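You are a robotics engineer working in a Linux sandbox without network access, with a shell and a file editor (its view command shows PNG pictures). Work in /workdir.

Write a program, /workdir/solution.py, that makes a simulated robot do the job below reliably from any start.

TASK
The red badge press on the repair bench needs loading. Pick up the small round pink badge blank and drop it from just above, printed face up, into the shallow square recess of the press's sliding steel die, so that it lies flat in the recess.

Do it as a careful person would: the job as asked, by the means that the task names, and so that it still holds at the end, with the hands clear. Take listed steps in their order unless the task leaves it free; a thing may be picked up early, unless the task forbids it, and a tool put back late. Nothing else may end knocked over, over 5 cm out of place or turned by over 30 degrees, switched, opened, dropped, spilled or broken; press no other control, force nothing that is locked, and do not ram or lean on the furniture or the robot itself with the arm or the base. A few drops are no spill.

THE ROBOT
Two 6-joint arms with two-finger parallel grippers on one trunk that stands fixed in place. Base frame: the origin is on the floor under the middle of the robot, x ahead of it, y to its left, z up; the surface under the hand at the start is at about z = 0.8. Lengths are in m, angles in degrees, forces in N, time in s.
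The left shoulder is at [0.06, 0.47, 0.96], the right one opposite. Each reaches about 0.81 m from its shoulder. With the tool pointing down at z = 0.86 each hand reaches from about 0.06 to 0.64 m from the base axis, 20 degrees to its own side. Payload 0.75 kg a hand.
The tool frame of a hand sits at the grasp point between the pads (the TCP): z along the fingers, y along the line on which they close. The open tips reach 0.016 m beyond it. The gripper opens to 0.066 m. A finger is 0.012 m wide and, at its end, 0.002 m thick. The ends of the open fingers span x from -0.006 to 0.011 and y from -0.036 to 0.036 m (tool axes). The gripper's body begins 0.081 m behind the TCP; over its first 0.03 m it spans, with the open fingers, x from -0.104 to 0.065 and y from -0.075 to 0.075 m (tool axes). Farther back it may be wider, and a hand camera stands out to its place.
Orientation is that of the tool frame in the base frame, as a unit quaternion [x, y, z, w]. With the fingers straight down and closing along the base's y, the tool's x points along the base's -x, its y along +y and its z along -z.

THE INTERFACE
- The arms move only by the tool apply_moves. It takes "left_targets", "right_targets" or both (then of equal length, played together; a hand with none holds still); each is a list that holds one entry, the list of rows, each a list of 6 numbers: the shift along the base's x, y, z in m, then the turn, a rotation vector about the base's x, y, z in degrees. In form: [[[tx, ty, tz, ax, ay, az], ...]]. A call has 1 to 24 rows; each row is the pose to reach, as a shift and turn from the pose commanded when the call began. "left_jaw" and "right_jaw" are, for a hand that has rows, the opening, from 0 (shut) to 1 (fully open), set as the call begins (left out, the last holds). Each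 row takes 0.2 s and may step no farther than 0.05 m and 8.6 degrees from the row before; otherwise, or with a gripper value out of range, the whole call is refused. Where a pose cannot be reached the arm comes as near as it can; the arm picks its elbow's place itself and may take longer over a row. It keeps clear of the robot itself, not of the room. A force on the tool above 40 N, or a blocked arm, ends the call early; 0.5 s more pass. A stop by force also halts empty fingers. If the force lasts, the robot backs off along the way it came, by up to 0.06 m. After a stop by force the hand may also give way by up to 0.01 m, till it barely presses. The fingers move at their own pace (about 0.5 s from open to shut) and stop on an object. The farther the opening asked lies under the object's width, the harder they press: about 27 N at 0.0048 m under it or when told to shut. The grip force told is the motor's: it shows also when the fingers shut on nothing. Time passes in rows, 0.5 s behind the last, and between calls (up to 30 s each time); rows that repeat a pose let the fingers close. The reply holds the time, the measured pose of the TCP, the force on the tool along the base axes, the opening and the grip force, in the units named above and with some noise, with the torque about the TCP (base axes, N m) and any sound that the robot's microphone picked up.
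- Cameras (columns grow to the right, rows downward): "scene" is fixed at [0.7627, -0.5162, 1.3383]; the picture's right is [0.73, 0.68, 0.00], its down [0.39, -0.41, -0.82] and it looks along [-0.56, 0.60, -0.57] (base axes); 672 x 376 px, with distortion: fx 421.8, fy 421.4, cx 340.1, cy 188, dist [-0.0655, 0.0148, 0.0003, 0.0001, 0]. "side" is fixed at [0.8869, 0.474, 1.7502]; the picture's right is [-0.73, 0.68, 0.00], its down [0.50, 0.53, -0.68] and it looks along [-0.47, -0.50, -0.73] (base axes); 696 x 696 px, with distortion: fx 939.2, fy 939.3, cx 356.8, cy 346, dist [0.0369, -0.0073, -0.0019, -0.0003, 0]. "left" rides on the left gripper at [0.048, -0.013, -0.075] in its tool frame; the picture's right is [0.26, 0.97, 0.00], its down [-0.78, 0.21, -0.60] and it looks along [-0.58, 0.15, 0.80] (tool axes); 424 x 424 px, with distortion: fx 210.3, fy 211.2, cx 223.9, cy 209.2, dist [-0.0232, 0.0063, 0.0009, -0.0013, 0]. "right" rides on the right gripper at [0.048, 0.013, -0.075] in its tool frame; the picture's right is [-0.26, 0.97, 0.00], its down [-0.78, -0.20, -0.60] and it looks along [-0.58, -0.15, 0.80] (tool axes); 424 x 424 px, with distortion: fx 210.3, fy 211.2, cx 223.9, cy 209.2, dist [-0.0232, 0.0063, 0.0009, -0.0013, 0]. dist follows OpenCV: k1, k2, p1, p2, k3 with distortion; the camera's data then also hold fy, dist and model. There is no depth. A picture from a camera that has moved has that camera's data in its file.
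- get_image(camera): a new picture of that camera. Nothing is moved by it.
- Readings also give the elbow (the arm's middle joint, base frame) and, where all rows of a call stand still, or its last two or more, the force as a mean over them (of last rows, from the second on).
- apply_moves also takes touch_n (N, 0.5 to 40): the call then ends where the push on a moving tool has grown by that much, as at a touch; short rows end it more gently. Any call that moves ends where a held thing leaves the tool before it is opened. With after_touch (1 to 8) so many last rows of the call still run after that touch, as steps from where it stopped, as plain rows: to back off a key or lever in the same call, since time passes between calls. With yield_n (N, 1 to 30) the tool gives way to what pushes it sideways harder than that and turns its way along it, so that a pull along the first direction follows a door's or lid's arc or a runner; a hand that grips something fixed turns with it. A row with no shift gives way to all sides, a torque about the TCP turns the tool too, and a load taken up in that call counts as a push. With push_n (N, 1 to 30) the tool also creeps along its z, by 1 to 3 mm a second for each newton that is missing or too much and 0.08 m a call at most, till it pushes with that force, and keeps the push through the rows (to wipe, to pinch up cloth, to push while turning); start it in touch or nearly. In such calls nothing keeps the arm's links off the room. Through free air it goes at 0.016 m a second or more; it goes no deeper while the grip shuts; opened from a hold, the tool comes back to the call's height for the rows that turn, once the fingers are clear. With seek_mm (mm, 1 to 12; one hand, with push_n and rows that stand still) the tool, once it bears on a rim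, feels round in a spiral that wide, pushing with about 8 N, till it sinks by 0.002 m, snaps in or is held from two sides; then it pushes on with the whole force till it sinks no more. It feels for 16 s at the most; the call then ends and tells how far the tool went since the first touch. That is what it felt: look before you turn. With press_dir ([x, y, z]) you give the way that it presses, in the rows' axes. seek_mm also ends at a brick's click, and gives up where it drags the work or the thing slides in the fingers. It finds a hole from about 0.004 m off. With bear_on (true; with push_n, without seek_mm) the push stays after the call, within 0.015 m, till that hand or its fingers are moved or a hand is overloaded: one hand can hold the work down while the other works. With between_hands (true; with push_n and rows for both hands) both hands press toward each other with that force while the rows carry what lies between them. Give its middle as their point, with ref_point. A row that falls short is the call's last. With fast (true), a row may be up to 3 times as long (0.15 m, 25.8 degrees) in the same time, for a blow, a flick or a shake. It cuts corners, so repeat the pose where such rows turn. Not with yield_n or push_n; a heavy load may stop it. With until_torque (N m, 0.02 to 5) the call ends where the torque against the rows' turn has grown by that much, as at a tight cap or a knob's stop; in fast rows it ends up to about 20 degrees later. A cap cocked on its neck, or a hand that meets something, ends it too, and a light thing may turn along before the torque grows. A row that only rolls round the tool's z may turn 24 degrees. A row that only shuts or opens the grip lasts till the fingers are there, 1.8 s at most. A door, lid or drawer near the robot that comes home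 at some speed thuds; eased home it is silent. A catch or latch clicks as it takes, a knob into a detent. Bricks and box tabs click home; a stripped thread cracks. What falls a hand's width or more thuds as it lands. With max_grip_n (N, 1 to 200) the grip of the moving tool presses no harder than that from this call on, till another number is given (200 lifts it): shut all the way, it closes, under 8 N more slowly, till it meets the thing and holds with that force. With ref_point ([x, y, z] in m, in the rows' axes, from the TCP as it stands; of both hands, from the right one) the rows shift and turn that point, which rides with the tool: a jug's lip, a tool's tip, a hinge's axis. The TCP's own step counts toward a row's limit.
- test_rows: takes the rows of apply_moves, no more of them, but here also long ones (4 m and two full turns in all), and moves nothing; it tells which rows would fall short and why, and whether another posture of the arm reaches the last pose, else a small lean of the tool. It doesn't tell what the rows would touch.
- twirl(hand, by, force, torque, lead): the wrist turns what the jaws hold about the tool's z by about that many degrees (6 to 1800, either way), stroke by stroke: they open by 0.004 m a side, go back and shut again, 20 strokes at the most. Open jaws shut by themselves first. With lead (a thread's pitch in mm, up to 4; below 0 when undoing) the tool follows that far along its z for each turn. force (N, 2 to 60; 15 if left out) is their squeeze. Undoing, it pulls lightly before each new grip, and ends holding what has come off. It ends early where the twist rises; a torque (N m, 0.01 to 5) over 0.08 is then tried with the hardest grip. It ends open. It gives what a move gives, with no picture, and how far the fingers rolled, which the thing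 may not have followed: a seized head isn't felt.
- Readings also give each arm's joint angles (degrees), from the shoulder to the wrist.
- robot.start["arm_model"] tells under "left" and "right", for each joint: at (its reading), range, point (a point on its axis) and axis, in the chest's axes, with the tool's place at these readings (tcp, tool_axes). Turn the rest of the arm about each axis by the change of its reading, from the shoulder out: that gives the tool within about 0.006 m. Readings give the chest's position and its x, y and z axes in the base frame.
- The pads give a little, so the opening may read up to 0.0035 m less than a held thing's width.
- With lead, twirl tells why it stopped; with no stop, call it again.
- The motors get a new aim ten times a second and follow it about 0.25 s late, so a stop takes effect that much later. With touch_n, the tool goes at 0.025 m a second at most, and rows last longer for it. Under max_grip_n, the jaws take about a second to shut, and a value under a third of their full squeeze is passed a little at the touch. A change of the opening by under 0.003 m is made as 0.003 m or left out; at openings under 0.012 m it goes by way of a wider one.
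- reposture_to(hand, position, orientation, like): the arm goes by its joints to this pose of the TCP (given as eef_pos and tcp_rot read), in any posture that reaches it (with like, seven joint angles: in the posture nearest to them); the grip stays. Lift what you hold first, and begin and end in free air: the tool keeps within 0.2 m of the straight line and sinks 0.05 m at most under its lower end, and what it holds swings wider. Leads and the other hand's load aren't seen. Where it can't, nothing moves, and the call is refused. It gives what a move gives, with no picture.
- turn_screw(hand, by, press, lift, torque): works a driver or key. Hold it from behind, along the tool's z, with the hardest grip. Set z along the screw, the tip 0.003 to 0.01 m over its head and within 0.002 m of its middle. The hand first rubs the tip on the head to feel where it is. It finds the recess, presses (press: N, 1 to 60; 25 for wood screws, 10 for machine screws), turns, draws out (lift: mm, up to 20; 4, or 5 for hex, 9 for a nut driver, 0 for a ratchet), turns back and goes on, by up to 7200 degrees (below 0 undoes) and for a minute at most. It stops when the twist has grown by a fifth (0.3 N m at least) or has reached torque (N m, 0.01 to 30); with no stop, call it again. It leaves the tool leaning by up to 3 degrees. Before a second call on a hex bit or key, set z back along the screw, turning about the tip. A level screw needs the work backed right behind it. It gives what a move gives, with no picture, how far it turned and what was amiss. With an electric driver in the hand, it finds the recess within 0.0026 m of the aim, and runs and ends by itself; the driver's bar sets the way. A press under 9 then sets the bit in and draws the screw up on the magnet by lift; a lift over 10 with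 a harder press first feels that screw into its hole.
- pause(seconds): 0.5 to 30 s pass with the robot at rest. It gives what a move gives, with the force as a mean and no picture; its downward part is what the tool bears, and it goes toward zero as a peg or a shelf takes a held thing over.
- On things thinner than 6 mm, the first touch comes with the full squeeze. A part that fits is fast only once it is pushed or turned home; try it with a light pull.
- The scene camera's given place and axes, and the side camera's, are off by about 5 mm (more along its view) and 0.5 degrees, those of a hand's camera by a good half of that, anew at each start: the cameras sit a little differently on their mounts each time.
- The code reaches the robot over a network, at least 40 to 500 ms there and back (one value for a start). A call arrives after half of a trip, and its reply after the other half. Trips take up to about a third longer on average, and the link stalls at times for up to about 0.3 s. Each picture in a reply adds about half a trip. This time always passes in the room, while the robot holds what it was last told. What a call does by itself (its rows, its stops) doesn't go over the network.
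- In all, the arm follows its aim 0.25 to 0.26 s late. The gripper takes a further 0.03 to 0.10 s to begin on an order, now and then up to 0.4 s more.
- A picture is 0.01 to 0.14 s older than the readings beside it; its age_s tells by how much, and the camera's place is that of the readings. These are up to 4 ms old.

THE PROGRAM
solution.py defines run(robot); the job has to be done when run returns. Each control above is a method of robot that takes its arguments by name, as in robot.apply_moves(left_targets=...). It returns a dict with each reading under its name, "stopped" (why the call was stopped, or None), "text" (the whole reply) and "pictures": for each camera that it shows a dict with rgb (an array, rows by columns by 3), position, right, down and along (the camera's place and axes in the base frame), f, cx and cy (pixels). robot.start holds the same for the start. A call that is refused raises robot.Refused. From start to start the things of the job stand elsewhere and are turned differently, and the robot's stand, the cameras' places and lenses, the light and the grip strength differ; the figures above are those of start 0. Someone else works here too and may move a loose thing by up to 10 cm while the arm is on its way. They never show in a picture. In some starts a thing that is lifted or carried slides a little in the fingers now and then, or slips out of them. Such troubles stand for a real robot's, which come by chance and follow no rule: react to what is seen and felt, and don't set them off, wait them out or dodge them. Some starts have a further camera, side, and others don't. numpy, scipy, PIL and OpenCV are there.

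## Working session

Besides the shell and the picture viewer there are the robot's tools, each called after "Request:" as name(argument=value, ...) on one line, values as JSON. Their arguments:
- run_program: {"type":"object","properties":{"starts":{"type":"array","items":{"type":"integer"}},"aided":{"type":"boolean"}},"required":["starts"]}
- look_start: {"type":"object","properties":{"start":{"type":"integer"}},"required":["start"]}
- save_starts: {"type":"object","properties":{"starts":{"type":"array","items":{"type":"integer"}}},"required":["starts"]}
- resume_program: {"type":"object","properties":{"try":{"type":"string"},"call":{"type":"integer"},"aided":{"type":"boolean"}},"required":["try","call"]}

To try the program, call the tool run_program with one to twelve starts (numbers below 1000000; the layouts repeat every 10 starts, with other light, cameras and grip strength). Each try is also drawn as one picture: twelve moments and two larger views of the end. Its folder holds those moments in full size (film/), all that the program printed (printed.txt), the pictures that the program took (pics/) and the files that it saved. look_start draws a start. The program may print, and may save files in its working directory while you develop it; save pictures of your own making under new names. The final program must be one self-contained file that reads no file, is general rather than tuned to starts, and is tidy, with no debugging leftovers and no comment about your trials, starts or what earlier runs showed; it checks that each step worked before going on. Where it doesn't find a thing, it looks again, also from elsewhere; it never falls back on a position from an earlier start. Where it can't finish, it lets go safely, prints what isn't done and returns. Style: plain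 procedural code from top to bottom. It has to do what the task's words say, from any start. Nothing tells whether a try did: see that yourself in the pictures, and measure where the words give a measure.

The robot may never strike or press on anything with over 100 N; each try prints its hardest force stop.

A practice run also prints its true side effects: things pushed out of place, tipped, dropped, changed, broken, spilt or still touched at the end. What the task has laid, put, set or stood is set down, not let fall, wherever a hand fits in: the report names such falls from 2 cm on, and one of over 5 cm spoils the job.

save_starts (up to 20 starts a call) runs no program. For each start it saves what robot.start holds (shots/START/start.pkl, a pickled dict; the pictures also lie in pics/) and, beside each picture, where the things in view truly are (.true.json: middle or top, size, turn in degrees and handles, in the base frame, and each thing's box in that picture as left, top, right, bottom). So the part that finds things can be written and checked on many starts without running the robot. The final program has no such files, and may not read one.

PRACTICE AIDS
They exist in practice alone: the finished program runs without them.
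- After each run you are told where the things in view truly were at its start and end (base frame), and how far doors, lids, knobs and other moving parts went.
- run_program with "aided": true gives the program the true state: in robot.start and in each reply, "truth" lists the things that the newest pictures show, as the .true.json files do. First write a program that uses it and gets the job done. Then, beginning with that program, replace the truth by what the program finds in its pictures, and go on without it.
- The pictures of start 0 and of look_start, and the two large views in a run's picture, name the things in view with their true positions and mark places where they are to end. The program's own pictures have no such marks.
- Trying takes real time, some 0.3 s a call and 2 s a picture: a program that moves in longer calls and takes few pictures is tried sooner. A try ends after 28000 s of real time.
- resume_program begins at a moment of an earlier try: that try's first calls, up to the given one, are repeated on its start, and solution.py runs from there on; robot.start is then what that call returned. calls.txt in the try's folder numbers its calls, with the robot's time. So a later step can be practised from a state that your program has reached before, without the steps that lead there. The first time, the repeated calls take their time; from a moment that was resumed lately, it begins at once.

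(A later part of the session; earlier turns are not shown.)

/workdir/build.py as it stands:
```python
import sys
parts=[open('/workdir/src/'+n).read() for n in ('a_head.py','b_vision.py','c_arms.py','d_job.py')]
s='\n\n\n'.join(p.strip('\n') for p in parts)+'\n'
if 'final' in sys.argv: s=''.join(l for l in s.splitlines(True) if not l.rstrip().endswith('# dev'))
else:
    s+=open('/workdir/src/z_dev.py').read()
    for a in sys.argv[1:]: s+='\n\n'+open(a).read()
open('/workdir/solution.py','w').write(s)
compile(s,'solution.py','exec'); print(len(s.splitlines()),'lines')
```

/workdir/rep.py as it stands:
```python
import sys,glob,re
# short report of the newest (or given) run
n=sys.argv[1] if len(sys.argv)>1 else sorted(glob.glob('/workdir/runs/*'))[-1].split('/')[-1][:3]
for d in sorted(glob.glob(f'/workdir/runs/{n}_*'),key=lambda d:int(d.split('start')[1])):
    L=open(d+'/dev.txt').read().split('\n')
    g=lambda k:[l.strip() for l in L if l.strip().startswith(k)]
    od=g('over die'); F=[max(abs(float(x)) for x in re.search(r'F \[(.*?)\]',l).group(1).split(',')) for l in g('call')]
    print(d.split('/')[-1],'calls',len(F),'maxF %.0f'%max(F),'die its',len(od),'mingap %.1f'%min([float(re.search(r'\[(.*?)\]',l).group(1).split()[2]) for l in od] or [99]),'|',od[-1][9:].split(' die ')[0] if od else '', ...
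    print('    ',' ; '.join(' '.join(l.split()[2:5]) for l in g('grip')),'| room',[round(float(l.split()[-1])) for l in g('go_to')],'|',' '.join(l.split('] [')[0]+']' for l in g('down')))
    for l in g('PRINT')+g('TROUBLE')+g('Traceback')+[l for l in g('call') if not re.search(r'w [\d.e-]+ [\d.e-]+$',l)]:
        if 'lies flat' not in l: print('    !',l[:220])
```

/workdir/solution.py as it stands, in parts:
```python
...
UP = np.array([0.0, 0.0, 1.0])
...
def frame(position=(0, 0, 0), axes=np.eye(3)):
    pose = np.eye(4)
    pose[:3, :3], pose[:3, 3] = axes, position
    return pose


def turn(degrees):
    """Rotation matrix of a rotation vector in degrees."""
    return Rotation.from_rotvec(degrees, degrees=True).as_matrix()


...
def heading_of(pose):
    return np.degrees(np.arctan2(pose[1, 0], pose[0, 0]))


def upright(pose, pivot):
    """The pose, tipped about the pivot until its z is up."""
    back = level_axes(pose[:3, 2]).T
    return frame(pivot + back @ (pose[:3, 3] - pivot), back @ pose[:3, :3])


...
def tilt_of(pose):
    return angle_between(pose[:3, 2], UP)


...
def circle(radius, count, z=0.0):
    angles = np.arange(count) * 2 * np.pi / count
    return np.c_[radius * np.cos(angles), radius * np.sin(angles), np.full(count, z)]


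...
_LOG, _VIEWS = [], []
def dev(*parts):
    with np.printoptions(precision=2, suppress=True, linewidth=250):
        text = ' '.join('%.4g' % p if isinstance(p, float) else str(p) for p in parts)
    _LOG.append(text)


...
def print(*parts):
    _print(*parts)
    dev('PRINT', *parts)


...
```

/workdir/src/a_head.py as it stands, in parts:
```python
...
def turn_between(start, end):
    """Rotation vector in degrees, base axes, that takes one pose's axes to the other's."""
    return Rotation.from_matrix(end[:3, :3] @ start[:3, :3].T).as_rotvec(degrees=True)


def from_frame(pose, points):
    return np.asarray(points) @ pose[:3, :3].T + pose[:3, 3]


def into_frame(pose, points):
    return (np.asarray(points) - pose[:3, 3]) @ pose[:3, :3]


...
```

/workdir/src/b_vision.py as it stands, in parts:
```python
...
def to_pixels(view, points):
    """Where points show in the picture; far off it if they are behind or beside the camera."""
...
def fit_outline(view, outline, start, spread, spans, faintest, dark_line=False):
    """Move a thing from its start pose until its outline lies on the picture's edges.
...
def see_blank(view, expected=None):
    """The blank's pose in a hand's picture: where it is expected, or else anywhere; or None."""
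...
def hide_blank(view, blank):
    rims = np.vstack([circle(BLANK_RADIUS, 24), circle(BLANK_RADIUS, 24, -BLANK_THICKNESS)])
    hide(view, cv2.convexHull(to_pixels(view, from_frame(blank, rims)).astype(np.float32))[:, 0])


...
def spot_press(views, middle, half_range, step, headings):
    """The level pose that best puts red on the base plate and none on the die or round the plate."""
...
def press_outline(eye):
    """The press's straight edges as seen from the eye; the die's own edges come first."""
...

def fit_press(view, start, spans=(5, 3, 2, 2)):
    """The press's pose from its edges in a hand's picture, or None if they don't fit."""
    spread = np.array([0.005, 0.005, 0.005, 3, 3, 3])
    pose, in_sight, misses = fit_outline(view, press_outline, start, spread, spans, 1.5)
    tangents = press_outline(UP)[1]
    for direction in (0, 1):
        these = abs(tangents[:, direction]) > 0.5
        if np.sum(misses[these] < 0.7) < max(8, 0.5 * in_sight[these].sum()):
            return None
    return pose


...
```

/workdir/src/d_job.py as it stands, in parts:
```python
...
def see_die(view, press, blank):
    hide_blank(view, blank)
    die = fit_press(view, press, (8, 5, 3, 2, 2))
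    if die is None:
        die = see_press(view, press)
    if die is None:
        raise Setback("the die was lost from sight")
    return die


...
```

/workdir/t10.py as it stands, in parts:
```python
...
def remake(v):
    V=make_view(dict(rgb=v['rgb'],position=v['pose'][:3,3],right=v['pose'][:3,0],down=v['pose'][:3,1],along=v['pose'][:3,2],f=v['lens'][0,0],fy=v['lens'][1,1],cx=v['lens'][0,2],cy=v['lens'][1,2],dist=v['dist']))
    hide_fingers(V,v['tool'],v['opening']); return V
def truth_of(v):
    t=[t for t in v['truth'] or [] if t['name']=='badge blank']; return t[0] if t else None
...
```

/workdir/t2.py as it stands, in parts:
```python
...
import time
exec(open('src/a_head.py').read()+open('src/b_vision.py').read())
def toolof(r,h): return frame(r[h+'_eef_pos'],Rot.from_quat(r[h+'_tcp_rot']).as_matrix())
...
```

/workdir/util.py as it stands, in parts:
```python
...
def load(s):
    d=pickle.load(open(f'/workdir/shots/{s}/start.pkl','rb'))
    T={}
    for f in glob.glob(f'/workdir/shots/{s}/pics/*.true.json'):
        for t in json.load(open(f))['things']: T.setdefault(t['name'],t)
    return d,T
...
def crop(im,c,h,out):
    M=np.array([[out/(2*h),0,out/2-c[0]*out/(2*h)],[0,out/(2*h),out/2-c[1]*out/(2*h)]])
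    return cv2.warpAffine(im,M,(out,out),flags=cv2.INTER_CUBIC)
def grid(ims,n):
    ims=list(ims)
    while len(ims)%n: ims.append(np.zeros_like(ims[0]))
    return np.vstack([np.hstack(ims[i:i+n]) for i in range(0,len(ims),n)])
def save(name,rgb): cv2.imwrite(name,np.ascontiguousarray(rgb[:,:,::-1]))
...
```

View /workdir/m_a.png

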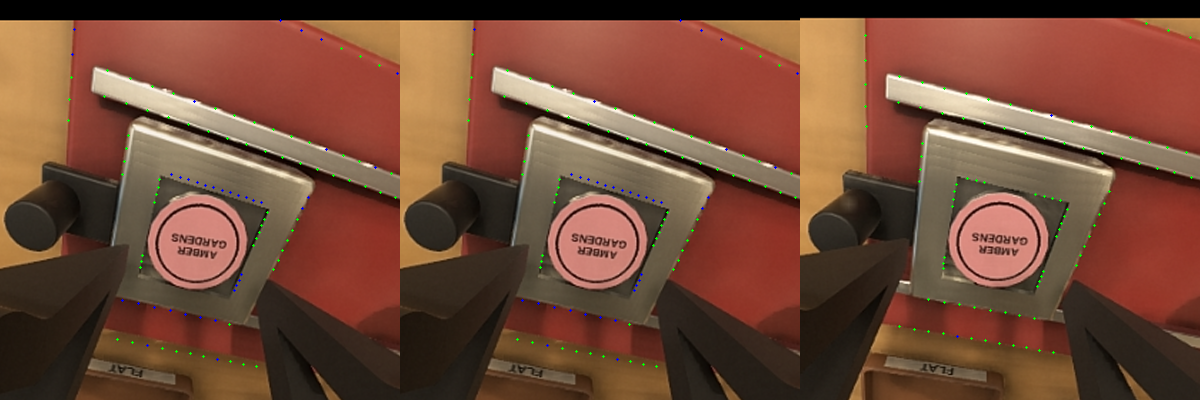

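```bash
cd /workdir && cp solution.py old_solution.py && python - <<'E'
p='src/b_vision.py'; s=open(p).read()
old=s[s.index('def fit_press('):]
new='''def fit_press(view, start, spans):
    """The share of the press's edges that fit, in the direction with fewer, and the pose that they give."""
    spread = np.array([0.005, 0.005, 0.005, 3, 3, 3])
    pose, in_sight, misses = fit_outline(view, press_outline, start, spread, spans, 1.5)
    directions = abs(press_outline(UP)[1][:, :2]).T > 0.5
    return min(np.sum(misses[these] < 0.7) / max(12, in_sight[these].sum()) for these in directions), pose


def see_press(view, expected):
    """The press's pose in a hand's picture: where it is expected, or else the best fit round there; or None."""
    fits = [fit_press(view, expected, (8, 5, 3, 2, 2))]
    if fits[0][0] < 0.85:
        rough = spot_press([view], expected[:3, 3], 0.039, 0.003, heading_of(expected) + np.arange(-12, 13, 3))[0]
        fits += [fit_press(view, start @ frame(axes=turn(tilt)), (14, 10, 7, 5, 3, 2, 2))
                 for start in (fits[0][1], rough) for tilt in (np.zeros(3), *circle(4.0, 4))]
    share, pose = max(fits, key=lambda fit: fit[0])
    dev('    share', share, len(fits))  # dev
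    return pose if share > 0.6 else None
'''
s=s.replace(old,new); open(p,'w').write(s)
p='src/d_job.py'; s=open(p).read()
s=s.replace('''    die = fit_press(view, press, (8, 5, 3, 2, 2))
    if die is None:
        die = see_press(view, press)
''','''    die = see_press(view, press)
''')
open(p,'w').write(s)
E
python build.py; cat > t26.py <<'E'
from t11 import *
import re, multiprocessing as mp
def vec(l): return [np.array(x.split(),float) for x in re.findall(r'\[(.*?)\]',l)]
def one(d):
    Vs=pickle.load(open(d+'/views.pkl','rb')); out=[]; P=die=None
    for l in open(d+'/dev.txt'):
        l=l.strip()
        if l.startswith('VIEW'): i=int(l.split()[1])
        if l.startswith('rough press'): R=frame(vec(l)[0]/1e3,turn([0,0,float(l.split(']')[1].split()[0])]))
        if l.startswith('grip'): die=None
        if not l.startswith(('press','over die','lies')): continue
        V=remake(Vs[i]); kind=l[:4]
        if kind=='pres':
            a,b=vec(l); old=frame(a/1e3,turn(b)); start=R; P=upright(old,Vs[i]['tool'][:3,3])
        else:
            B=see_blank(V)
            if B is None: continue
            hide_blank(V,B); start=P if die is None or kind=='lies' else die
            if kind=='over': a,b=vec(l)[1:3]; old=die=frame(a/1e3,turn(b))
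            else: old=None
        _LOG.clear(); new=see_press(V,start); sh,n=map(float,_LOG[-1].split()[1:])
        out.append((d[5:],i,kind,sh,n,None if new is None or old is None else np.linalg.norm((new-old)[:3,3])*1e3,None if new is None or kind!='lies' else tilt_of(np.linalg.inv(new)@B)))
    return out
if __name__=='__main__':
    cv2.setNumThreads(1)
    R=sum(mp.Pool(2).map(one,sorted(glob.glob('runs/01[56]_*')+glob.glob('runs/02*_*'))),[])
    for k in ('pres','over','lies'):
        A=[r for r in R if r[2]==k]; print(k,len(A),np.percentile([r[3] for r in A],[0,1,5,25,50]),'multi',np.mean([r[4]>1 for r in A]))
    for r in R:
        if r[3]<0.72 or (r[5] or 0)>0.3 or (r[6] or 0)>0.7: print(r)
E
time OMP_NUM_THREADS=1 OPENBLAS_NUM_THREADS=1 python t26.py
```

```text
1121 linesmultiprocessing.pool.RemoteTraceback: 
"""
Traceback (most recent call last):
  File "/workdir/t26.py", line 21, in one
    _LOG.clear(); new=see_press(V,start); sh,n=map(float,_LOG[-1].split()[1:])
    ^^^^
NameError: name '_LOG' is not defined
"""

The above exception was the direct cause of the following exception:

Traceback (most recent call last):
  File "/workdir/t26.py", line 26, in <module>
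    R=sum(mp.Pool(2).map(one,sorted(glob.glob('runs/01[56]_*')+glob.glob('runs/02*_*'))),[])
          ~~~~~~~~~~~~~~^^^^^^^^^^^^^^^^^^^^^^^^^^^^^^^^^^^^^^^^^^^^^^^^^^^^^^^^^^^^^^^^
NameError: name '_LOG' is not defined

real	0m0.551s
user	0m0.452s
sys	0m0.169s
```

```bash
cd /workdir && sed -i 's/^import re, multiprocessing as mp/import re, multiprocessing as mp\nfrom t10 import _LOG/' t26.py; time OMP_NUM_THREADS=1 OPENBLAS_NUM_THREADS=1 python t26.py
```

```text
pres 58 [0.732  0.7376 0.7489 0.8069 0.8486] multi 0.7068965517241379
over 409 [0.6216 0.6803 0.772  0.8701 0.9231] multi 0.20048899755501223
lies 51 [0.7867 0.7933 0.8365 0.9017 0.9583] multi 0.19607843137254902
('016_start33', 20, 'lies', 0.9714, 1.0, None, np.float64(4.7631104608074235))
('016_start33', 26, 'over', 0.6842, 11.0, np.float64(0.0051156375890096615), None)
('020_start27', 12, 'over', 0.7101, 11.0, np.float64(0.007259160606851691), None)
('021_start7', 31, 'lies', 1.0, 1.0, None, np.float64(5.9701540612443456))
('021_start7', 46, 'lies', 0.963, 1.0, None, np.float64(4.758486439684721))
('021_start7', 51, 'lies', 0.9896, 1.0, None, np.float64(4.922929683532484))
('021_start7', 55, 'lies', 0.9796, 1.0, None, np.float64(4.740924423989495))
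('022_start17', 46, 'lies', 0.9714, 1.0, None, np.float64(8.213128501852479))
('022_start47', 12, 'over', 0.7067, 11.0, np.float64(0.004932904995551081), None)
('022_start47', 13, 'over', 0.6216, 11.0, np.float64(0.004737047861932619), None)
('022_start47', 27, 'lies', 0.9733, 1.0, None, np.float64(6.63601467889231))
('022_start7', 27, 'lies', 0.9873, 1.0, None, np.float64(5.866257609001987))
('022_start7', 42, 'lies', 0.9688, 1.0, None, np.float64(4.754953210338773))
('023_start40', 37, 'over', 0.6575, 11.0, np.float64(0.027149800031316364), None)
('023_start40', 47, 'over', 0.6901, 11.0, np.float64(0.005869197026248758), None)
('023_start40', 49, 'over', 0.6622, 11.0, np.float64(0.00717204548894435), None)
('023_start43', 15, 'over', 0.68, 11.0, np.float64(0.004894507973526228), None)
('023_start46', 27, 'over', 0.6667, 11.0, np.float64(0.0054175216399545735), None)
('024_start100', 29, 'lies', 0.9054, 1.0, None, np.float64(5.837604269269484))
real	1m22.419s
user	2m35.408s
sys	0m1.259s
```

```bash
cd /workdir && sed -i 's/return pose if share > 0.6 else None/return pose if share > 0.5 else None/' src/b_vision.py; grep -E "^grip|lies|PRINT|over die|held|down" runs/016_start33/dev.txt | cut -c1-100 | head -24; python rep.py 024 | cut -c1-210 | grep -v "^    !"
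```

```text
grip 10.84 0.01783 left -63.44 9
  down [ 0.66 -2.06 -0.11] [-0.09 -0.   -0.15]
  held [ 3.08  0.08 13.  ] [-8.26  0.1 ] w 0.0374
  held [ 4.23  0.09 12.75] [-8.18  0.38] w 0.0371
  over die [-72.14   0.04  17.96] tilt 1.18 die [410.03 103.91 842.43] [ 0.32 -1.59 -2.15]
  held [ 4.24  0.09 12.72] [-8.2   0.39] w 0.0371
  over die [ 0.21 -2.76 18.08] tilt 0.7596 die [410.59 107.37 840.57] [ 0.66 -1.35 -2.07]
  held [ 4.24  0.09 12.71] [-8.21  0.41] w 0.0371
  over die [-0.42  1.99  1.69] tilt 0.1136 die [410.29 106.67 840.33] [ 0.67 -1.46 -2.03]
  held [ 4.24  0.09 12.72] [-8.22  0.39] w 0.0371
  over die [ 0.63 -0.31  2.91] tilt 0.327 die [410.02 106.99 840.21] [ 0.8  -1.38 -2.05]
  held [ 4.24  0.09 12.71] [-8.23  0.41] w 0.0371
  over die [-0.3  -0.51  3.  ] tilt 0.295 die [410.15 106.89 840.46] [ 0.74 -1.31 -2.1 ]
  held [ 4.23  0.09 12.73] [-8.21  0.4 ] w 0.0371
  over die [ 0.4  -0.67  3.12] tilt 0.4297 die [410.   106.84 840.51] [ 0.69 -1.32 -2.11]
  held [ 4.23  0.09 12.73] [-8.19  0.41] w 0.0371
  over die [-1.07  0.32  2.96] tilt 0.1236 die [410.01 107.17 840.49] [ 0.72 -1.39 -2.12]
  held [ 4.24  0.09 12.72] [-8.22  0.42] w 0.0371
  over die [0.27 0.28 3.31] tilt 0.227 die [409.93 107.   840.21] [ 0.84 -1.39 -2.03]
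  lies [ 4.98 -0.33 -1.16] [-4.77  0.11]
grip 2.641 0.017 left -75.64 0
  down [ 0.09 -0.19 -3.33] [ 0.27 -0.13  0.38]
  down [ 0.1  -0.2  -3.42] [0.38 0.12 0.23]
  down [-0.99  1.03 -3.7 ] [0.53 0.38 0.15]
024_start100 calls 58 maxF 14 die its 12 mingap 2.0 | [ 0.45 -0.17  2.92] tilt 0.5491 | lies [-9.75 -0.87 -0.93] [5.82 0.05] lies [ 0.05  0.4  -2.92] [-0.17 -0.03]
     right 12.84 0 ; right 14.49 0 ; left -33.02 0 ; left -31.11 0 ; left 3.062 0 | room [218, 10, 31, 37, 196, 189, 70, 31, 38, 4, 6] | down [-0.24  0.57  0.59] down [-0.14 -0.85  0.54] down [ 0.42 -0.04  0.49
024_start102 calls 54 maxF 19 die its 7 mingap 2.5 | [-0.04  0.12  2.55] tilt 1.31 | lies [-0.27  0.52 -2.82] [-0.1  -0.02]
     right 15.63 0 ; right 17.39 0 ; right 26.09 0 ; left -32.8 0 | room [356, -5, 28, 35, 161, 157, 157, 71, 28, 3] | down [-0.97 -1.16 -0.33] down [-2.6  -0.24 -0.04] down [-0.81  0.33 -0.4 ] down [0.23 1.21 
024_start103 calls 23 maxF 24 die its 5 mingap 3.0 | [-0.24  0.16  3.03] tilt 0.632 | lies [-0.06  0.59 -3.05] [-0.25 -0.18]
     right 61.93 6 ; left -32.26 3 | room [156, 9, 33, 39, 22, 32, 56, 11] | down [-0.92  0.87 -0.43]
024_start104 calls 42 maxF 21 die its 10 mingap 1.1 | [ 0.21 -0.29  4.16] tilt 0.4747 | lies [ 0.26  0.21 -2.93] [-0.14  0.  ]
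     right 25.1 21 ; left -28.45 0 ; left -2.215 0 | room [381, 37, 39, 40, 25, 75, 35, 32, 12] | down [ 0.32 -1.74 -1.19] down [-0.23 -2.38  0.13] down [-0.44  0.4  -0.36]
024_start105 calls 23 maxF 31 die its 8 mingap 3.4 | [-0.14  0.21  3.52] tilt 1.48 | lies [-0.23  0.7  -2.95] [-0.3  -0.06]
     left -46.22 12 | room [206, -22, 29, 37, 65, 5] | down [ 0.2   1.28 -0.04]
024_start106 calls 32 maxF 17 die its 6 mingap 3.7 | [0.38 0.1  4.12] tilt 1.108 | lies [ 0.97 -0.41 -2.69] [0.08 0.06]
     right 29.32 0 ; left -31.99 0 | room [211, -5, 31, 37, 103, 73, 29, 14] | down [-0.64  1.1   0.34] down [-0.08  0.04 -0.96] down [-0.5   0.45  0.21]
024_start107 calls 45 maxF 18 die its 10 mingap 2.9 | [-0.19 -0.23  3.38] tilt 0.9879 | lies [-0.4  -0.31 -2.89] [-0.42 -0.07]
     left -52.95 0 ; right 27.05 9 ; left -33.12 0 | room [162, -5, 30, 36, 24, 33, 79, 107, 64, 11] | down [ 0.15 -0.02 -0.73] down [-1.24 -0.52  0.42]
024_start108 calls 33 maxF 19 die its 5 mingap 3.5 | [-0.25  0.34  3.53] tilt 0.6361 | lies [-0.08  0.78 -2.76] [-0.19  0.02]
     right 29.68 0 ; left -33.12 0 | room [231, 22, 29, 36, 93, 111, 59, 14] | down [-0.69 -0.06 -0.  ] down [-1.53 -0.64  0.17]
024_start109 calls 32 maxF 27 die its 5 mingap 1.8 | [-0.26 -0.35  2.51] tilt 0.7866 | lies [-0.34 -0.07 -2.95] [-0.28  0.12]
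     right 13.26 0 ; left -30.45 3 | room [200, 20, 36, 43, 130, 76, 31, 9] | down [0.8  1.25 0.17] down [ 1.5  -0.22 -0.32]
024_start110 calls 41 maxF 19 die its 5 mingap 2.8 | [-0.19 -0.35  2.84] tilt 0.4848 | lies [-0.09 -0.28 -2.89] [-0.05  0.03]
     right 13.14 0 ; right 24.33 0 ; left -33.1 0 | room [210, 33, 30, 37, 194, 182, 75, 34, 7] | down [-0.63 -0.09  0.51] down [-0.03  0.41  0.33] down [-0.51  1.2  -0.12]
024_start111 calls 49 maxF 15 die its 6 mingap 3.8 | [ 0.3  -0.36  3.79] tilt 0.5502 | lies [ 1.14 -0.81 -3.51] [ 4.13 -0.6 ] lies [ 0.17 -0.86 -2.64] [-0.06 -0.17]
     right 21.67 0 ; left -33.78 0 ; left -10.68 0 ; left -5.882 0 | room [192, -19, 29, 49, 94, 79, 39, 34, 5, 5] | down [ 0.04 -0.25  0.35] down [0.23 0.91 0.24] down [-0.14  0.31  0.32] down [ 1.69  1.33 -2.
```

```bash
cd /workdir && grep -n -B9 -A1 "lies \[ 4.98" runs/016_start33/dev.txt | cut -c1-190; python - <<'E'
import pickle,numpy as np
V=pickle.load(open('/workdir/runs/016_start33/views.pkl','rb'))
for i in (17,18,19,20): print(i,V[i]['tool'][:3,3],[ (t['centre'],t['tilt']) for t in V[i]['truth'] if t['name']=='badge blank'])
E
python - <<'E'
import glob,re,numpy as np
# release offset vs where it lies
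for d in sorted(glob.glob('/workdir/runs/01[3-6]_*')+glob.glob('/workdir/runs/02*_*')):
    last=None;held=None;skip=False
    for l in open(d+'/dev.txt'):
        l=l.strip()
        v=lambda k=0:np.array(re.findall(r'\[(.*?)\]',l)[k].split(),float)
        if l.startswith('held'): held=np.r_[v(),v(1)[0]]
        elif l.startswith('over die'): last=v()
        elif l.startswith(('PRINT','grip')) or l.startswith('RELEASED') and abs(v()).max()>0: last=None
        elif l.startswith('lies') and last is not None:
            dd=v()[:2]-last[:2]
            if abs(dd).max()>0.7 or held[3]<-2: print(d[-12:],'moved',dd.round(1),'gap',last[2],'held',held)
            last=None
E
```

```text
84-   call 40 t 58.1 F [-5.8, 5.4, -1.7] w 0.0473 0.1  
85-   call 41 t 60.1 F [6.2, -7.2, 0.2] w 0.0473 0.1  
86-follow left 4 at [416.8 105.7 877.8] miss [0.2 0.3 3.4] q [-0.   -0.3  -0.16 -0.08  0.4   0.2 ] drv [ 0. -1. -1.  1.  1. -1.] sag [ 0.07 -0.22 -0.63 -0.14  0.2   0.02] slk [0.31 0.98 0.36
87-   call 42 t 61.6 F [5.7, -6.7, -0.9] w 0.056 0  
88-VIEW 19 left call 43 [[0.415, 0.11, 0.841]]
89-go_to rooms [15. 15. 15.]
90-   call 44 t 64.2 F [-8.1, 7.2, -3.9] w 0.056 0  
91-follow left 6 at [406.6 107.2 891.3] miss [ 0.35 -0.09 -1.3 ] q [-0.02  0.03  0.21 -0.   -0.4  -0.25] drv [-0.    1.    1.    0.01 -1.   -0.02] sag [ 0.07 -0.42 -0.73 -0.19  0.45  0.15] s
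92-VIEW 20 left call 45 [[0.415, 0.11, 0.841]]
93:  lies [ 4.98 -0.33 -1.16] [-4.77  0.11]
94-grip 2.641 0.017 left -75.64 0
17 [0.4159 0.1067 0.8608] [([0.414, 0.11, 0.845], 0)]
18 [0.4171 0.1065 0.8609] [([0.415, 0.11, 0.845], 0)]
19 [0.4168 0.1055 0.8778] [([0.415, 0.11, 0.841], 5)]
20 [0.4066 0.1072 0.8913] [([0.415, 0.11, 0.841], 5)]
s/013_start5 moved [ 0.5 -0.2] gap 3.23 held [  6.79   0.24  12.91 -12.4 ]
/014_start11 moved [ 0.5 -0.3] gap 3.1 held [ 5.33  0.23 12.24 -3.34]
s/014_start9 moved [ 0.3 -0.1] gap 3.02 held [ 3.45  0.07 12.85 -5.64]
/015_start10 moved [0.2 0.6] gap 2.9 held [ 5.59  0.32 12.04 -9.35]
/015_start15 moved [-0.2  0.8] gap 2.85 held [  5.8    0.21  12.91 -14.74]
/015_start19 moved [-0.4  0.1] gap 2.73 held [ 5.13  0.11 11.98 -5.79]
/015_start23 moved [0.3 0.3] gap 2.65 held [  9.86  -0.3   13.26 -15.62]
/016_start33 moved [ 4.7 -0.6] gap 3.31 held [ 4.24  0.09 12.72 -8.22]
/016_start37 moved [1.3 0.5] gap 2.91 held [ 4.52  0.12 11.9   0.12]
/020_start27 moved [ 1.  -0.7] gap 3.14 held [ 3.62  0.19 12.01 -0.41]
/020_start71 moved [ 0. -0.] gap 2.85 held [  4.48   0.22  12.61 -14.77]
/020_start98 moved [-0.3  0.9] gap 3.31 held [ 4.69  0.23 11.84 -0.03]
/022_start37 moved [-0.1  0.9] gap 4.02 held [ 4.82  0.02 11.6  -0.1 ]
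024_start103 moved [0.2 0.4] gap 3.03 held [ 5.58  0.11 12.42 -3.22]
024_start105 moved [-0.1  0.5] gap 3.52 held [  6.42   0.09  12.24 -11.97]
024_start109 moved [-0.1  0.3] gap 2.51 held [ 3.27  0.2  12.99 -3.72]
024_start111 moved [ 0.8 -0.5] gap 3.79 held [ 4.33  0.09 11.61  0.09]
```

```bash
cd /workdir && python build.py && cat > t27.py <<'E'
from t11 import *
import re
from t10 import _LOG
d='016_start33'
Vs=pickle.load(open(f'runs/{d}/views.pkl','rb'))
ims=[]
st=frame(np.array([409.93,107.,840.21])/1e3,turn([0.84,-1.39,-2.03]))
for i in (12,18,20):
    V=remake(Vs[i]); B=see_blank(V); hide_blank(V,B)
    D=see_press(V,st); print(_LOG[-1],D[:3,3],turn_between(np.eye(4),D),into_frame(D,B[:3,3])*1e3,truth_of(Vs[i])['centre'])
    D,ins,m=fit_outline(V,press_outline,D,np.array([0.005, 0.005, 0.005, 3, 3, 3]),(2,),1.5)
    c=to_pixels(V,D[:3,3])+[0,-30]; S=400/280; im=crop(Vs[i]['rgb'],c,140,400).copy()
    pts=press_outline(into_frame(D,V['pose'][:3,3]))[0]
    for q,mm,s in zip(to_pixels(V,from_frame(D,pts)),m,ins):
        if s: cv2.circle(im,((q-c)*S+200).round().astype(int),1,(0,255,0) if mm<.7 else (0,0,255),-1)
    ims.append(im)
save('m_a.png',grid(ims,3))
E
python t27.py
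```

```text
1121 lines
    share 0.9796 1 [0.4106 0.1074 0.8406] [ 0.6586 -1.3505 -2.065 ] [ 5.2322 -2.8223 22.0772] [0.415, 0.107, 0.86]
    share 0.8571 1 [0.4099 0.107  0.8402] [ 0.8379 -1.3869 -2.0315] [5.3337 0.2027 7.3079] [0.415, 0.11, 0.845]
    share 0.9714 1 [0.411  0.1083 0.8399] [ 0.6917 -1.4849 -1.7384] [ 4.6453 -0.3273  2.8359] [0.415, 0.11, 0.841]
```

View /workdir/m_a.png

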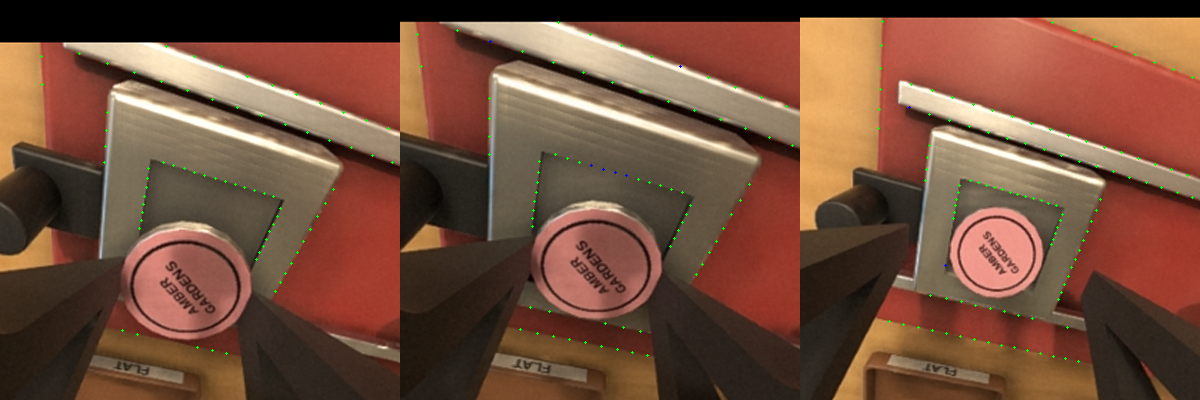

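```bash
cd /workdir && grep -c "OFFSET" runs/016_start33/dev.txt; grep -n "over die" runs/016_start33/dev.txt | head -1 | cut -c1-60; echo "NO_FIXED = True" > exp/nofixed.py; python build.py exp/nofixed.py
```

```text
1
53:  over die [-72.14   0.04  17.96] tilt 1.18 die [410.03 1
1124 lines
```

Request:
run_program(starts=[50,54,59,58], aided=true)

```text
start 50: the program ran to its end; ended at 123 s after 67 calls; force stops 0; side effects: none; picture: runs/025_start50/film.png
truly, at the start (base frame, m): badge blank middle [0.47, -0.202, 0.802], turned 85.0 degrees; badge press die cup top [0.41, 0.11, 0.837], turned 0.0 degrees; badge press ram middle [0.41, 0.225, 0.9], slid to 0.0 (shut 0.0, open 0.029); badge press lever middle [0.41, 0.189, 1.139], turned to -0.0 degrees (shut 0.0, open 55.0); badge press die middle [0.41, 0.105, 0.829], slid to 0.0 (shut 0.0, open 0.115); badge press middle [0.41, 0.19, 0.895], turned 0.0 degrees; flat batteries tray middle [0.56, 0.095, 0.808], turned -90.0 degrees; solder reel middle [0.56, 0.23, 0.813], turned -90.0 degrees; battery tester bay spring middle [0.545, -0.046, 0.827], slid to -0.0 (shut 0.0, open 0.003); battery tester test button middle [0.57, -0.084, 0.829], slid to -0.0 (shut 0.0, open 0.002); battery tester middle [0.585, -0.065, 0.816], turned -90.0 degrees; yellow patch cable middle [0.601, -0.26, 0.804]; pedal board middle [0.58, 0.37, 0.81], turned -95.0 degrees; brass tip cleaner middle [0.67, 0.21, 0.815], turned -90.0 degrees; battery middle [0.69, 0.101, 0.811], turned -90.0 degrees; battery middle [0.69, 0.067, 0.811], turned -90.0 degrees
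truly, at the end (base frame, m): badge blank middle [0.41, 0.11, 0.839], turned 168.0 degrees; badge press die cup top [0.41, 0.11, 0.837], turned 0.0 degrees; badge press ram middle [0.41, 0.225, 0.9], slid to 0.0 (shut 0.0, open 0.029); badge press middle [0.41, 0.19, 0.895], turned 0.0 degrees; badge press die middle [0.41, 0.105, 0.829], slid to 0.0 (shut 0.0, open 0.115); badge press lever middle [0.41, 0.189, 1.139], turned to -0.0 degrees (shut 0.0, open 55.0); solder reel middle [0.56, 0.23, 0.813], turned -90.0 degrees; yellow patch cable middle [0.601, -0.26, 0.804]; grey patch cable middle [0.601, -0.41, 0.804]; flat batteries tray middle [0.56, 0.095, 0.808], turned -90.0 degrees; pedal board middle [0.58, 0.37, 0.81], turned -95.0 degrees; battery tester test button middle [0.57, -0.084, 0.829], slid to -0.0 (shut 0.0, open 0.002); battery tester bay spring middle [0.545, -0.046, 0.827], slid to -0.0 (shut 0.0, open 0.003); battery tester middle [0.585, -0.065, 0.816], turned -90.0 degrees
truly, parts that move: badge press ram slides from 0 (shut) to 29 (open) mm: 0 at the start, 0 to 0 on the way, 0 at the end; badge press lever turns from 0 (shut) to 55 (open) degrees: -0 at the start, -0 to -0 on the way, -0 at the end; badge press die slides from 0 (shut) to 115 (open) mm: 0 at the start, 0 to 0 on the way, 0 at the end; battery tester bay spring slides from 0 (shut) to 3 (open) mm: -0 at the start, -0 to -0 on the way, -0 at the end; battery tester test button slides from 0 (shut) to 2 (open) mm: -0 at the start, -0 to -0 on the way, -0 at the end
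The blank lies flat in the die's recess, printed face up.

start 54: the program ran to its end; ended at 96 s after 53 calls; force stops 0; side effects: none; picture: runs/025_start54/film.png
truly, at the start (base frame, m): badge blank middle [0.51, -0.015, 0.802], turned -116.0 degrees; badge press die cup top [0.46, 0.11, 0.837], turned 0.0 degrees; badge press lever middle [0.46, 0.189, 1.139], turned to -0.0 degrees (shut 0.0, open 55.0); badge press ram middle [0.46, 0.225, 0.9], slid to 0.0 (shut 0.0, open 0.029); badge press die middle [0.46, 0.105, 0.829], slid to 0.0 (shut 0.0, open 0.115); battery tester bay spring middle [0.595, -0.046, 0.827], slid to -0.0 (shut 0.0, open 0.003); badge press middle [0.46, 0.19, 0.895], turned 0.0 degrees; battery tester test button middle [0.62, -0.084, 0.829], slid to -0.0 (shut 0.0, open 0.002); battery tester middle [0.635, -0.065, 0.816], turned -90.0 degrees; flat batteries tray middle [0.61, 0.095, 0.808], turned -90.0 degrees; yellow patch cable middle [0.651, -0.26, 0.804]; solder reel middle [0.61, 0.23, 0.813], turned -90.0 degrees; battery middle [0.74, -0.001, 0.811], turned -90.0 degrees
truly, at the end (base frame, m): badge blank middle [0.46, 0.111, 0.839], turned -38.0 degrees; badge press die cup top [0.46, 0.11, 0.837], turned 0.0 degrees; badge press ram middle [0.46, 0.225, 0.9], slid to 0.0 (shut 0.0, open 0.029); badge press middle [0.46, 0.19, 0.895], turned 0.0 degrees; badge press die middle [0.46, 0.105, 0.829], slid to 0.0 (shut 0.0, open 0.115); badge press lever middle [0.46, 0.189, 1.139], turned to -0.0 degrees (shut 0.0, open 55.0); solder reel middle [0.61, 0.23, 0.813], turned -90.0 degrees; flat batteries tray middle [0.61, 0.095, 0.808], turned -90.0 degrees; pedal board middle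 [0.63, 0.37, 0.81], turned -95.0 degrees; yellow patch cable middle [0.651, -0.26, 0.804]; grey patch cable middle [0.651, -0.41, 0.804]; battery tester bay spring middle [0.595, -0.046, 0.827], slid to -0.0 (shut 0.0, open 0.003); battery tester test button middle [0.62, -0.084, 0.829], slid to -0.0 (shut 0.0, open 0.002)
truly, parts that move: badge press lever turns from 0 (shut) to 55 (open) degrees: -0 at the start, -0 to -0 on the way, -0 at the end; badge press ram slides from 0 (shut) to 29 (open) mm: 0 at the start, 0 to 0 on the way, 0 at the end; badge press die slides from 0 (shut) to 115 (open) mm: 0 at the start, 0 to 0 on the way, 0 at the end; battery tester bay spring slides from 0 (shut) to 3 (open) mm: -0 at the start, -0 to -0 on the way, -0 at the end; battery tester test button slides from 0 (shut) to 2 (open) mm: -0 at the start, -0 to -0 on the way, -0 at the end
Trying again: the blank is not where it was seen.
The blank lies flat in the die's recess, printed face up.

start 59: the program ran to its end; ended at 129 s after 65 calls; force stops 0; side effects: none; picture: runs/025_start59/film.png
truly, at the start (base frame, m): badge blank middle [0.503, -0.177, 0.802], turned -148.0 degrees; badge press die cup top [0.46, 0.06, 0.837], turned 0.0 degrees; badge press ram middle [0.46, 0.175, 0.9], slid to 0.0 (shut 0.0, open 0.029); badge press lever middle [0.46, 0.139, 1.139], turned to -0.0 degrees (shut 0.0, open 55.0); badge press die middle [0.46, 0.055, 0.829], slid to 0.0 (shut 0.0, open 0.115); badge press middle [0.46, 0.14, 0.895], turned 0.0 degrees; battery tester test button middle [0.62, -0.134, 0.829], slid to -0.0 (shut 0.0, open 0.002); battery tester bay spring middle [0.595, -0.096, 0.827], slid to -0.0 (shut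 0.0, open 0.003); yellow patch cable middle [0.651, -0.31, 0.804]; flat batteries tray middle [0.61, 0.045, 0.808], turned -90.0 degrees; battery tester middle [0.635, -0.115, 0.816], turned -90.0 degrees; solder reel middle [0.61, 0.18, 0.813], turned -90.0 degrees; grey patch cable middle [0.651, -0.46, 0.804]; pedal board middle [0.63, 0.32, 0.81], turned -95.0 degrees; yellow patch plug middle [0.79, -0.285, 0.807], turned -97.0 degrees; yellow patch plug middle [0.79, -0.335, 0.807], turned 95.0 degrees
truly, at the end (base frame, m): badge blank middle [0.459, 0.06, 0.839], turned -76.0 degrees; badge press die cup top [0.46, 0.06, 0.837], turned 0.0 degrees; badge press ram middle [0.46, 0.175, 0.9], slid to 0.0 (shut 0.0, open 0.029); badge press middle [0.46, 0.14, 0.895], turned 0.0 degrees; badge press die middle [0.46, 0.055, 0.829], slid to 0.0 (shut 0.0, open 0.115); badge press lever middle [0.46, 0.139, 1.139], turned to -0.0 degrees (shut 0.0, open 55.0); solder reel middle [0.61, 0.18, 0.813], turned -90.0 degrees; flat batteries tray middle [0.61, 0.045, 0.808], turned -90.0 degrees; pedal board middle [0.63, 0.32, 0.81], turned -95.0 degrees; yellow patch cable middle [0.651, -0.31, 0.804]; battery tester bay spring middle [0.595, -0.096, 0.827], slid to -0.0 (shut 0.0, open 0.003); battery tester test button middle [0.62, -0.134, 0.829], slid to -0.0 (shut 0.0, open 0.002); grey patch cable middle [0.651, -0.46, 0.804]
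truly, parts that move: badge press ram slides from 0 (shut) to 29 (open) mm: 0 at the start, 0 to 0 on the way, 0 at the end; badge press lever turns from 0 (shut) to 55 (open) degrees: -0 at the start, -0 to -0 on the way, -0 at the end; badge press die slides from 0 (shut) to 115 (open) mm: 0 at the start, 0 to 0 on the way, 0 at the end; battery tester test button slides from 0 (shut) to 2 (open) mm: -0 at the start, -0 to -0 on the way, -0 at the end; battery tester bay spring slides from 0 (shut) to 3 (open) mm: -0 at the start, -0 to -0 on the way, -0 at the end
The blank lies flat in the die's recess, printed face up.

start 58: the program ran to its end; ended at 150 s after 70 calls; force stops 0; side effects: none; picture: runs/025_start58/film.png
truly, at the start (base frame, m): badge blank middle [0.407, -0.06, 0.802], turned -91.0 degrees; badge press die cup top [0.41, 0.16, 0.837], turned 0.0 degrees; badge press lever middle [0.41, 0.239, 1.139], turned to -0.0 degrees (shut 0.0, open 55.0); badge press ram middle [0.41, 0.275, 0.9], slid to 0.0 (shut 0.0, open 0.029); badge press die middle [0.41, 0.155, 0.829], slid to 0.0 (shut 0.0, open 0.115); badge press middle [0.41, 0.24, 0.895], turned 0.0 degrees; battery tester bay spring middle [0.545, 0.004, 0.827], slid to -0.0 (shut 0.0, open 0.003); battery tester test button middle [0.57, -0.034, 0.829], slid to -0.0 (shut 0.0, open 0.002); battery tester middle [0.585, -0.015, 0.816], turned -90.0 degrees; yellow patch cable middle [0.601, -0.21, 0.804]; flat batteries tray middle [0.56, 0.145, 0.808], turned -90.0 degrees; solder reel middle [0.56, 0.28, 0.813], turned -90.0 degrees; grey patch cable middle [0.601, -0.36, 0.804]; battery middle [0.69, 0.049, 0.811], turned -90.0 degrees; felt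 bench block middle [0.715, -0.005, 0.812], turned -90.0 degrees
truly, at the end (base frame, m): badge blank middle [0.41, 0.161, 0.839], turned -23.0 degrees; badge press die cup top [0.41, 0.16, 0.837], turned 0.0 degrees; badge press ram middle [0.41, 0.275, 0.9], slid to 0.0 (shut 0.0, open 0.029); badge press middle [0.41, 0.24, 0.895], turned 0.0 degrees; badge press die middle [0.41, 0.155, 0.829], slid to 0.0 (shut 0.0, open 0.115); badge press lever middle [0.41, 0.239, 1.139], turned to -0.0 degrees (shut 0.0, open 55.0); solder reel middle [0.56, 0.28, 0.813], turned -90.0 degrees; grey patch cable middle [0.601, -0.36, 0.804]; yellow patch cable middle [0.601, -0.21, 0.804]; flat batteries tray middle [0.56, 0.145, 0.808], turned -90.0 degrees; pedal board middle [0.58, 0.42, 0.81], turned -95.0 degrees; cassette middle [0.57, -0.56, 0.804], turned -98.0 degrees; battery tester test button middle [0.57, -0.034, 0.829], slid to -0.0 (shut 0.0, open 0.002); battery tester bay spring middle [0.545, 0.004, 0.827], slid to -0.0 (shut 0.0, open 0.003)
truly, parts that move: badge press lever turns from 0 (shut) to 55 (open) degrees: -0 at the start, -0 to -0 on the way, -0 at the end; badge press ram slides from 0 (shut) to 29 (open) mm: 0 at the start, 0 to 0 on the way, 0 at the end; badge press die slides from 0 (shut) to 115 (open) mm: 0 at the start, 0 to 0 on the way, 0 at the end; battery tester bay spring slides from 0 (shut) to 3 (open) mm: -0 at the start, -0 to -0 on the way, -0 at the end; battery tester test button slides from 0 (shut) to 2 (open) mm: -0 at the start, -0 to -0 on the way, -0 at the end
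The blank lies flat in the die's recess, printed face up.
```

```bash
cd /workdir && python build.py && wc solution.py && cat build.py
```

```text
1121 lines
 1121  6535 53541 solution.py
import sys
parts=[open('/workdir/src/'+n).read() for n in ('a_head.py','b_vision.py','c_arms.py','d_job.py')]
s='\n\n\n'.join(p.strip('\n') for p in parts)+'\n'
if 'final' in sys.argv: s=''.join(l for l in s.splitlines(True) if not l.rstrip().endswith('# dev'))
else:
    s+=open('/workdir/src/z_dev.py').read()
    for a in sys.argv[1:]: s+='\n\n'+open(a).read()
open('/workdir/solution.py','w').write(s)
compile(s,'solution.py','exec'); print(len(s.splitlines()),'lines')
```

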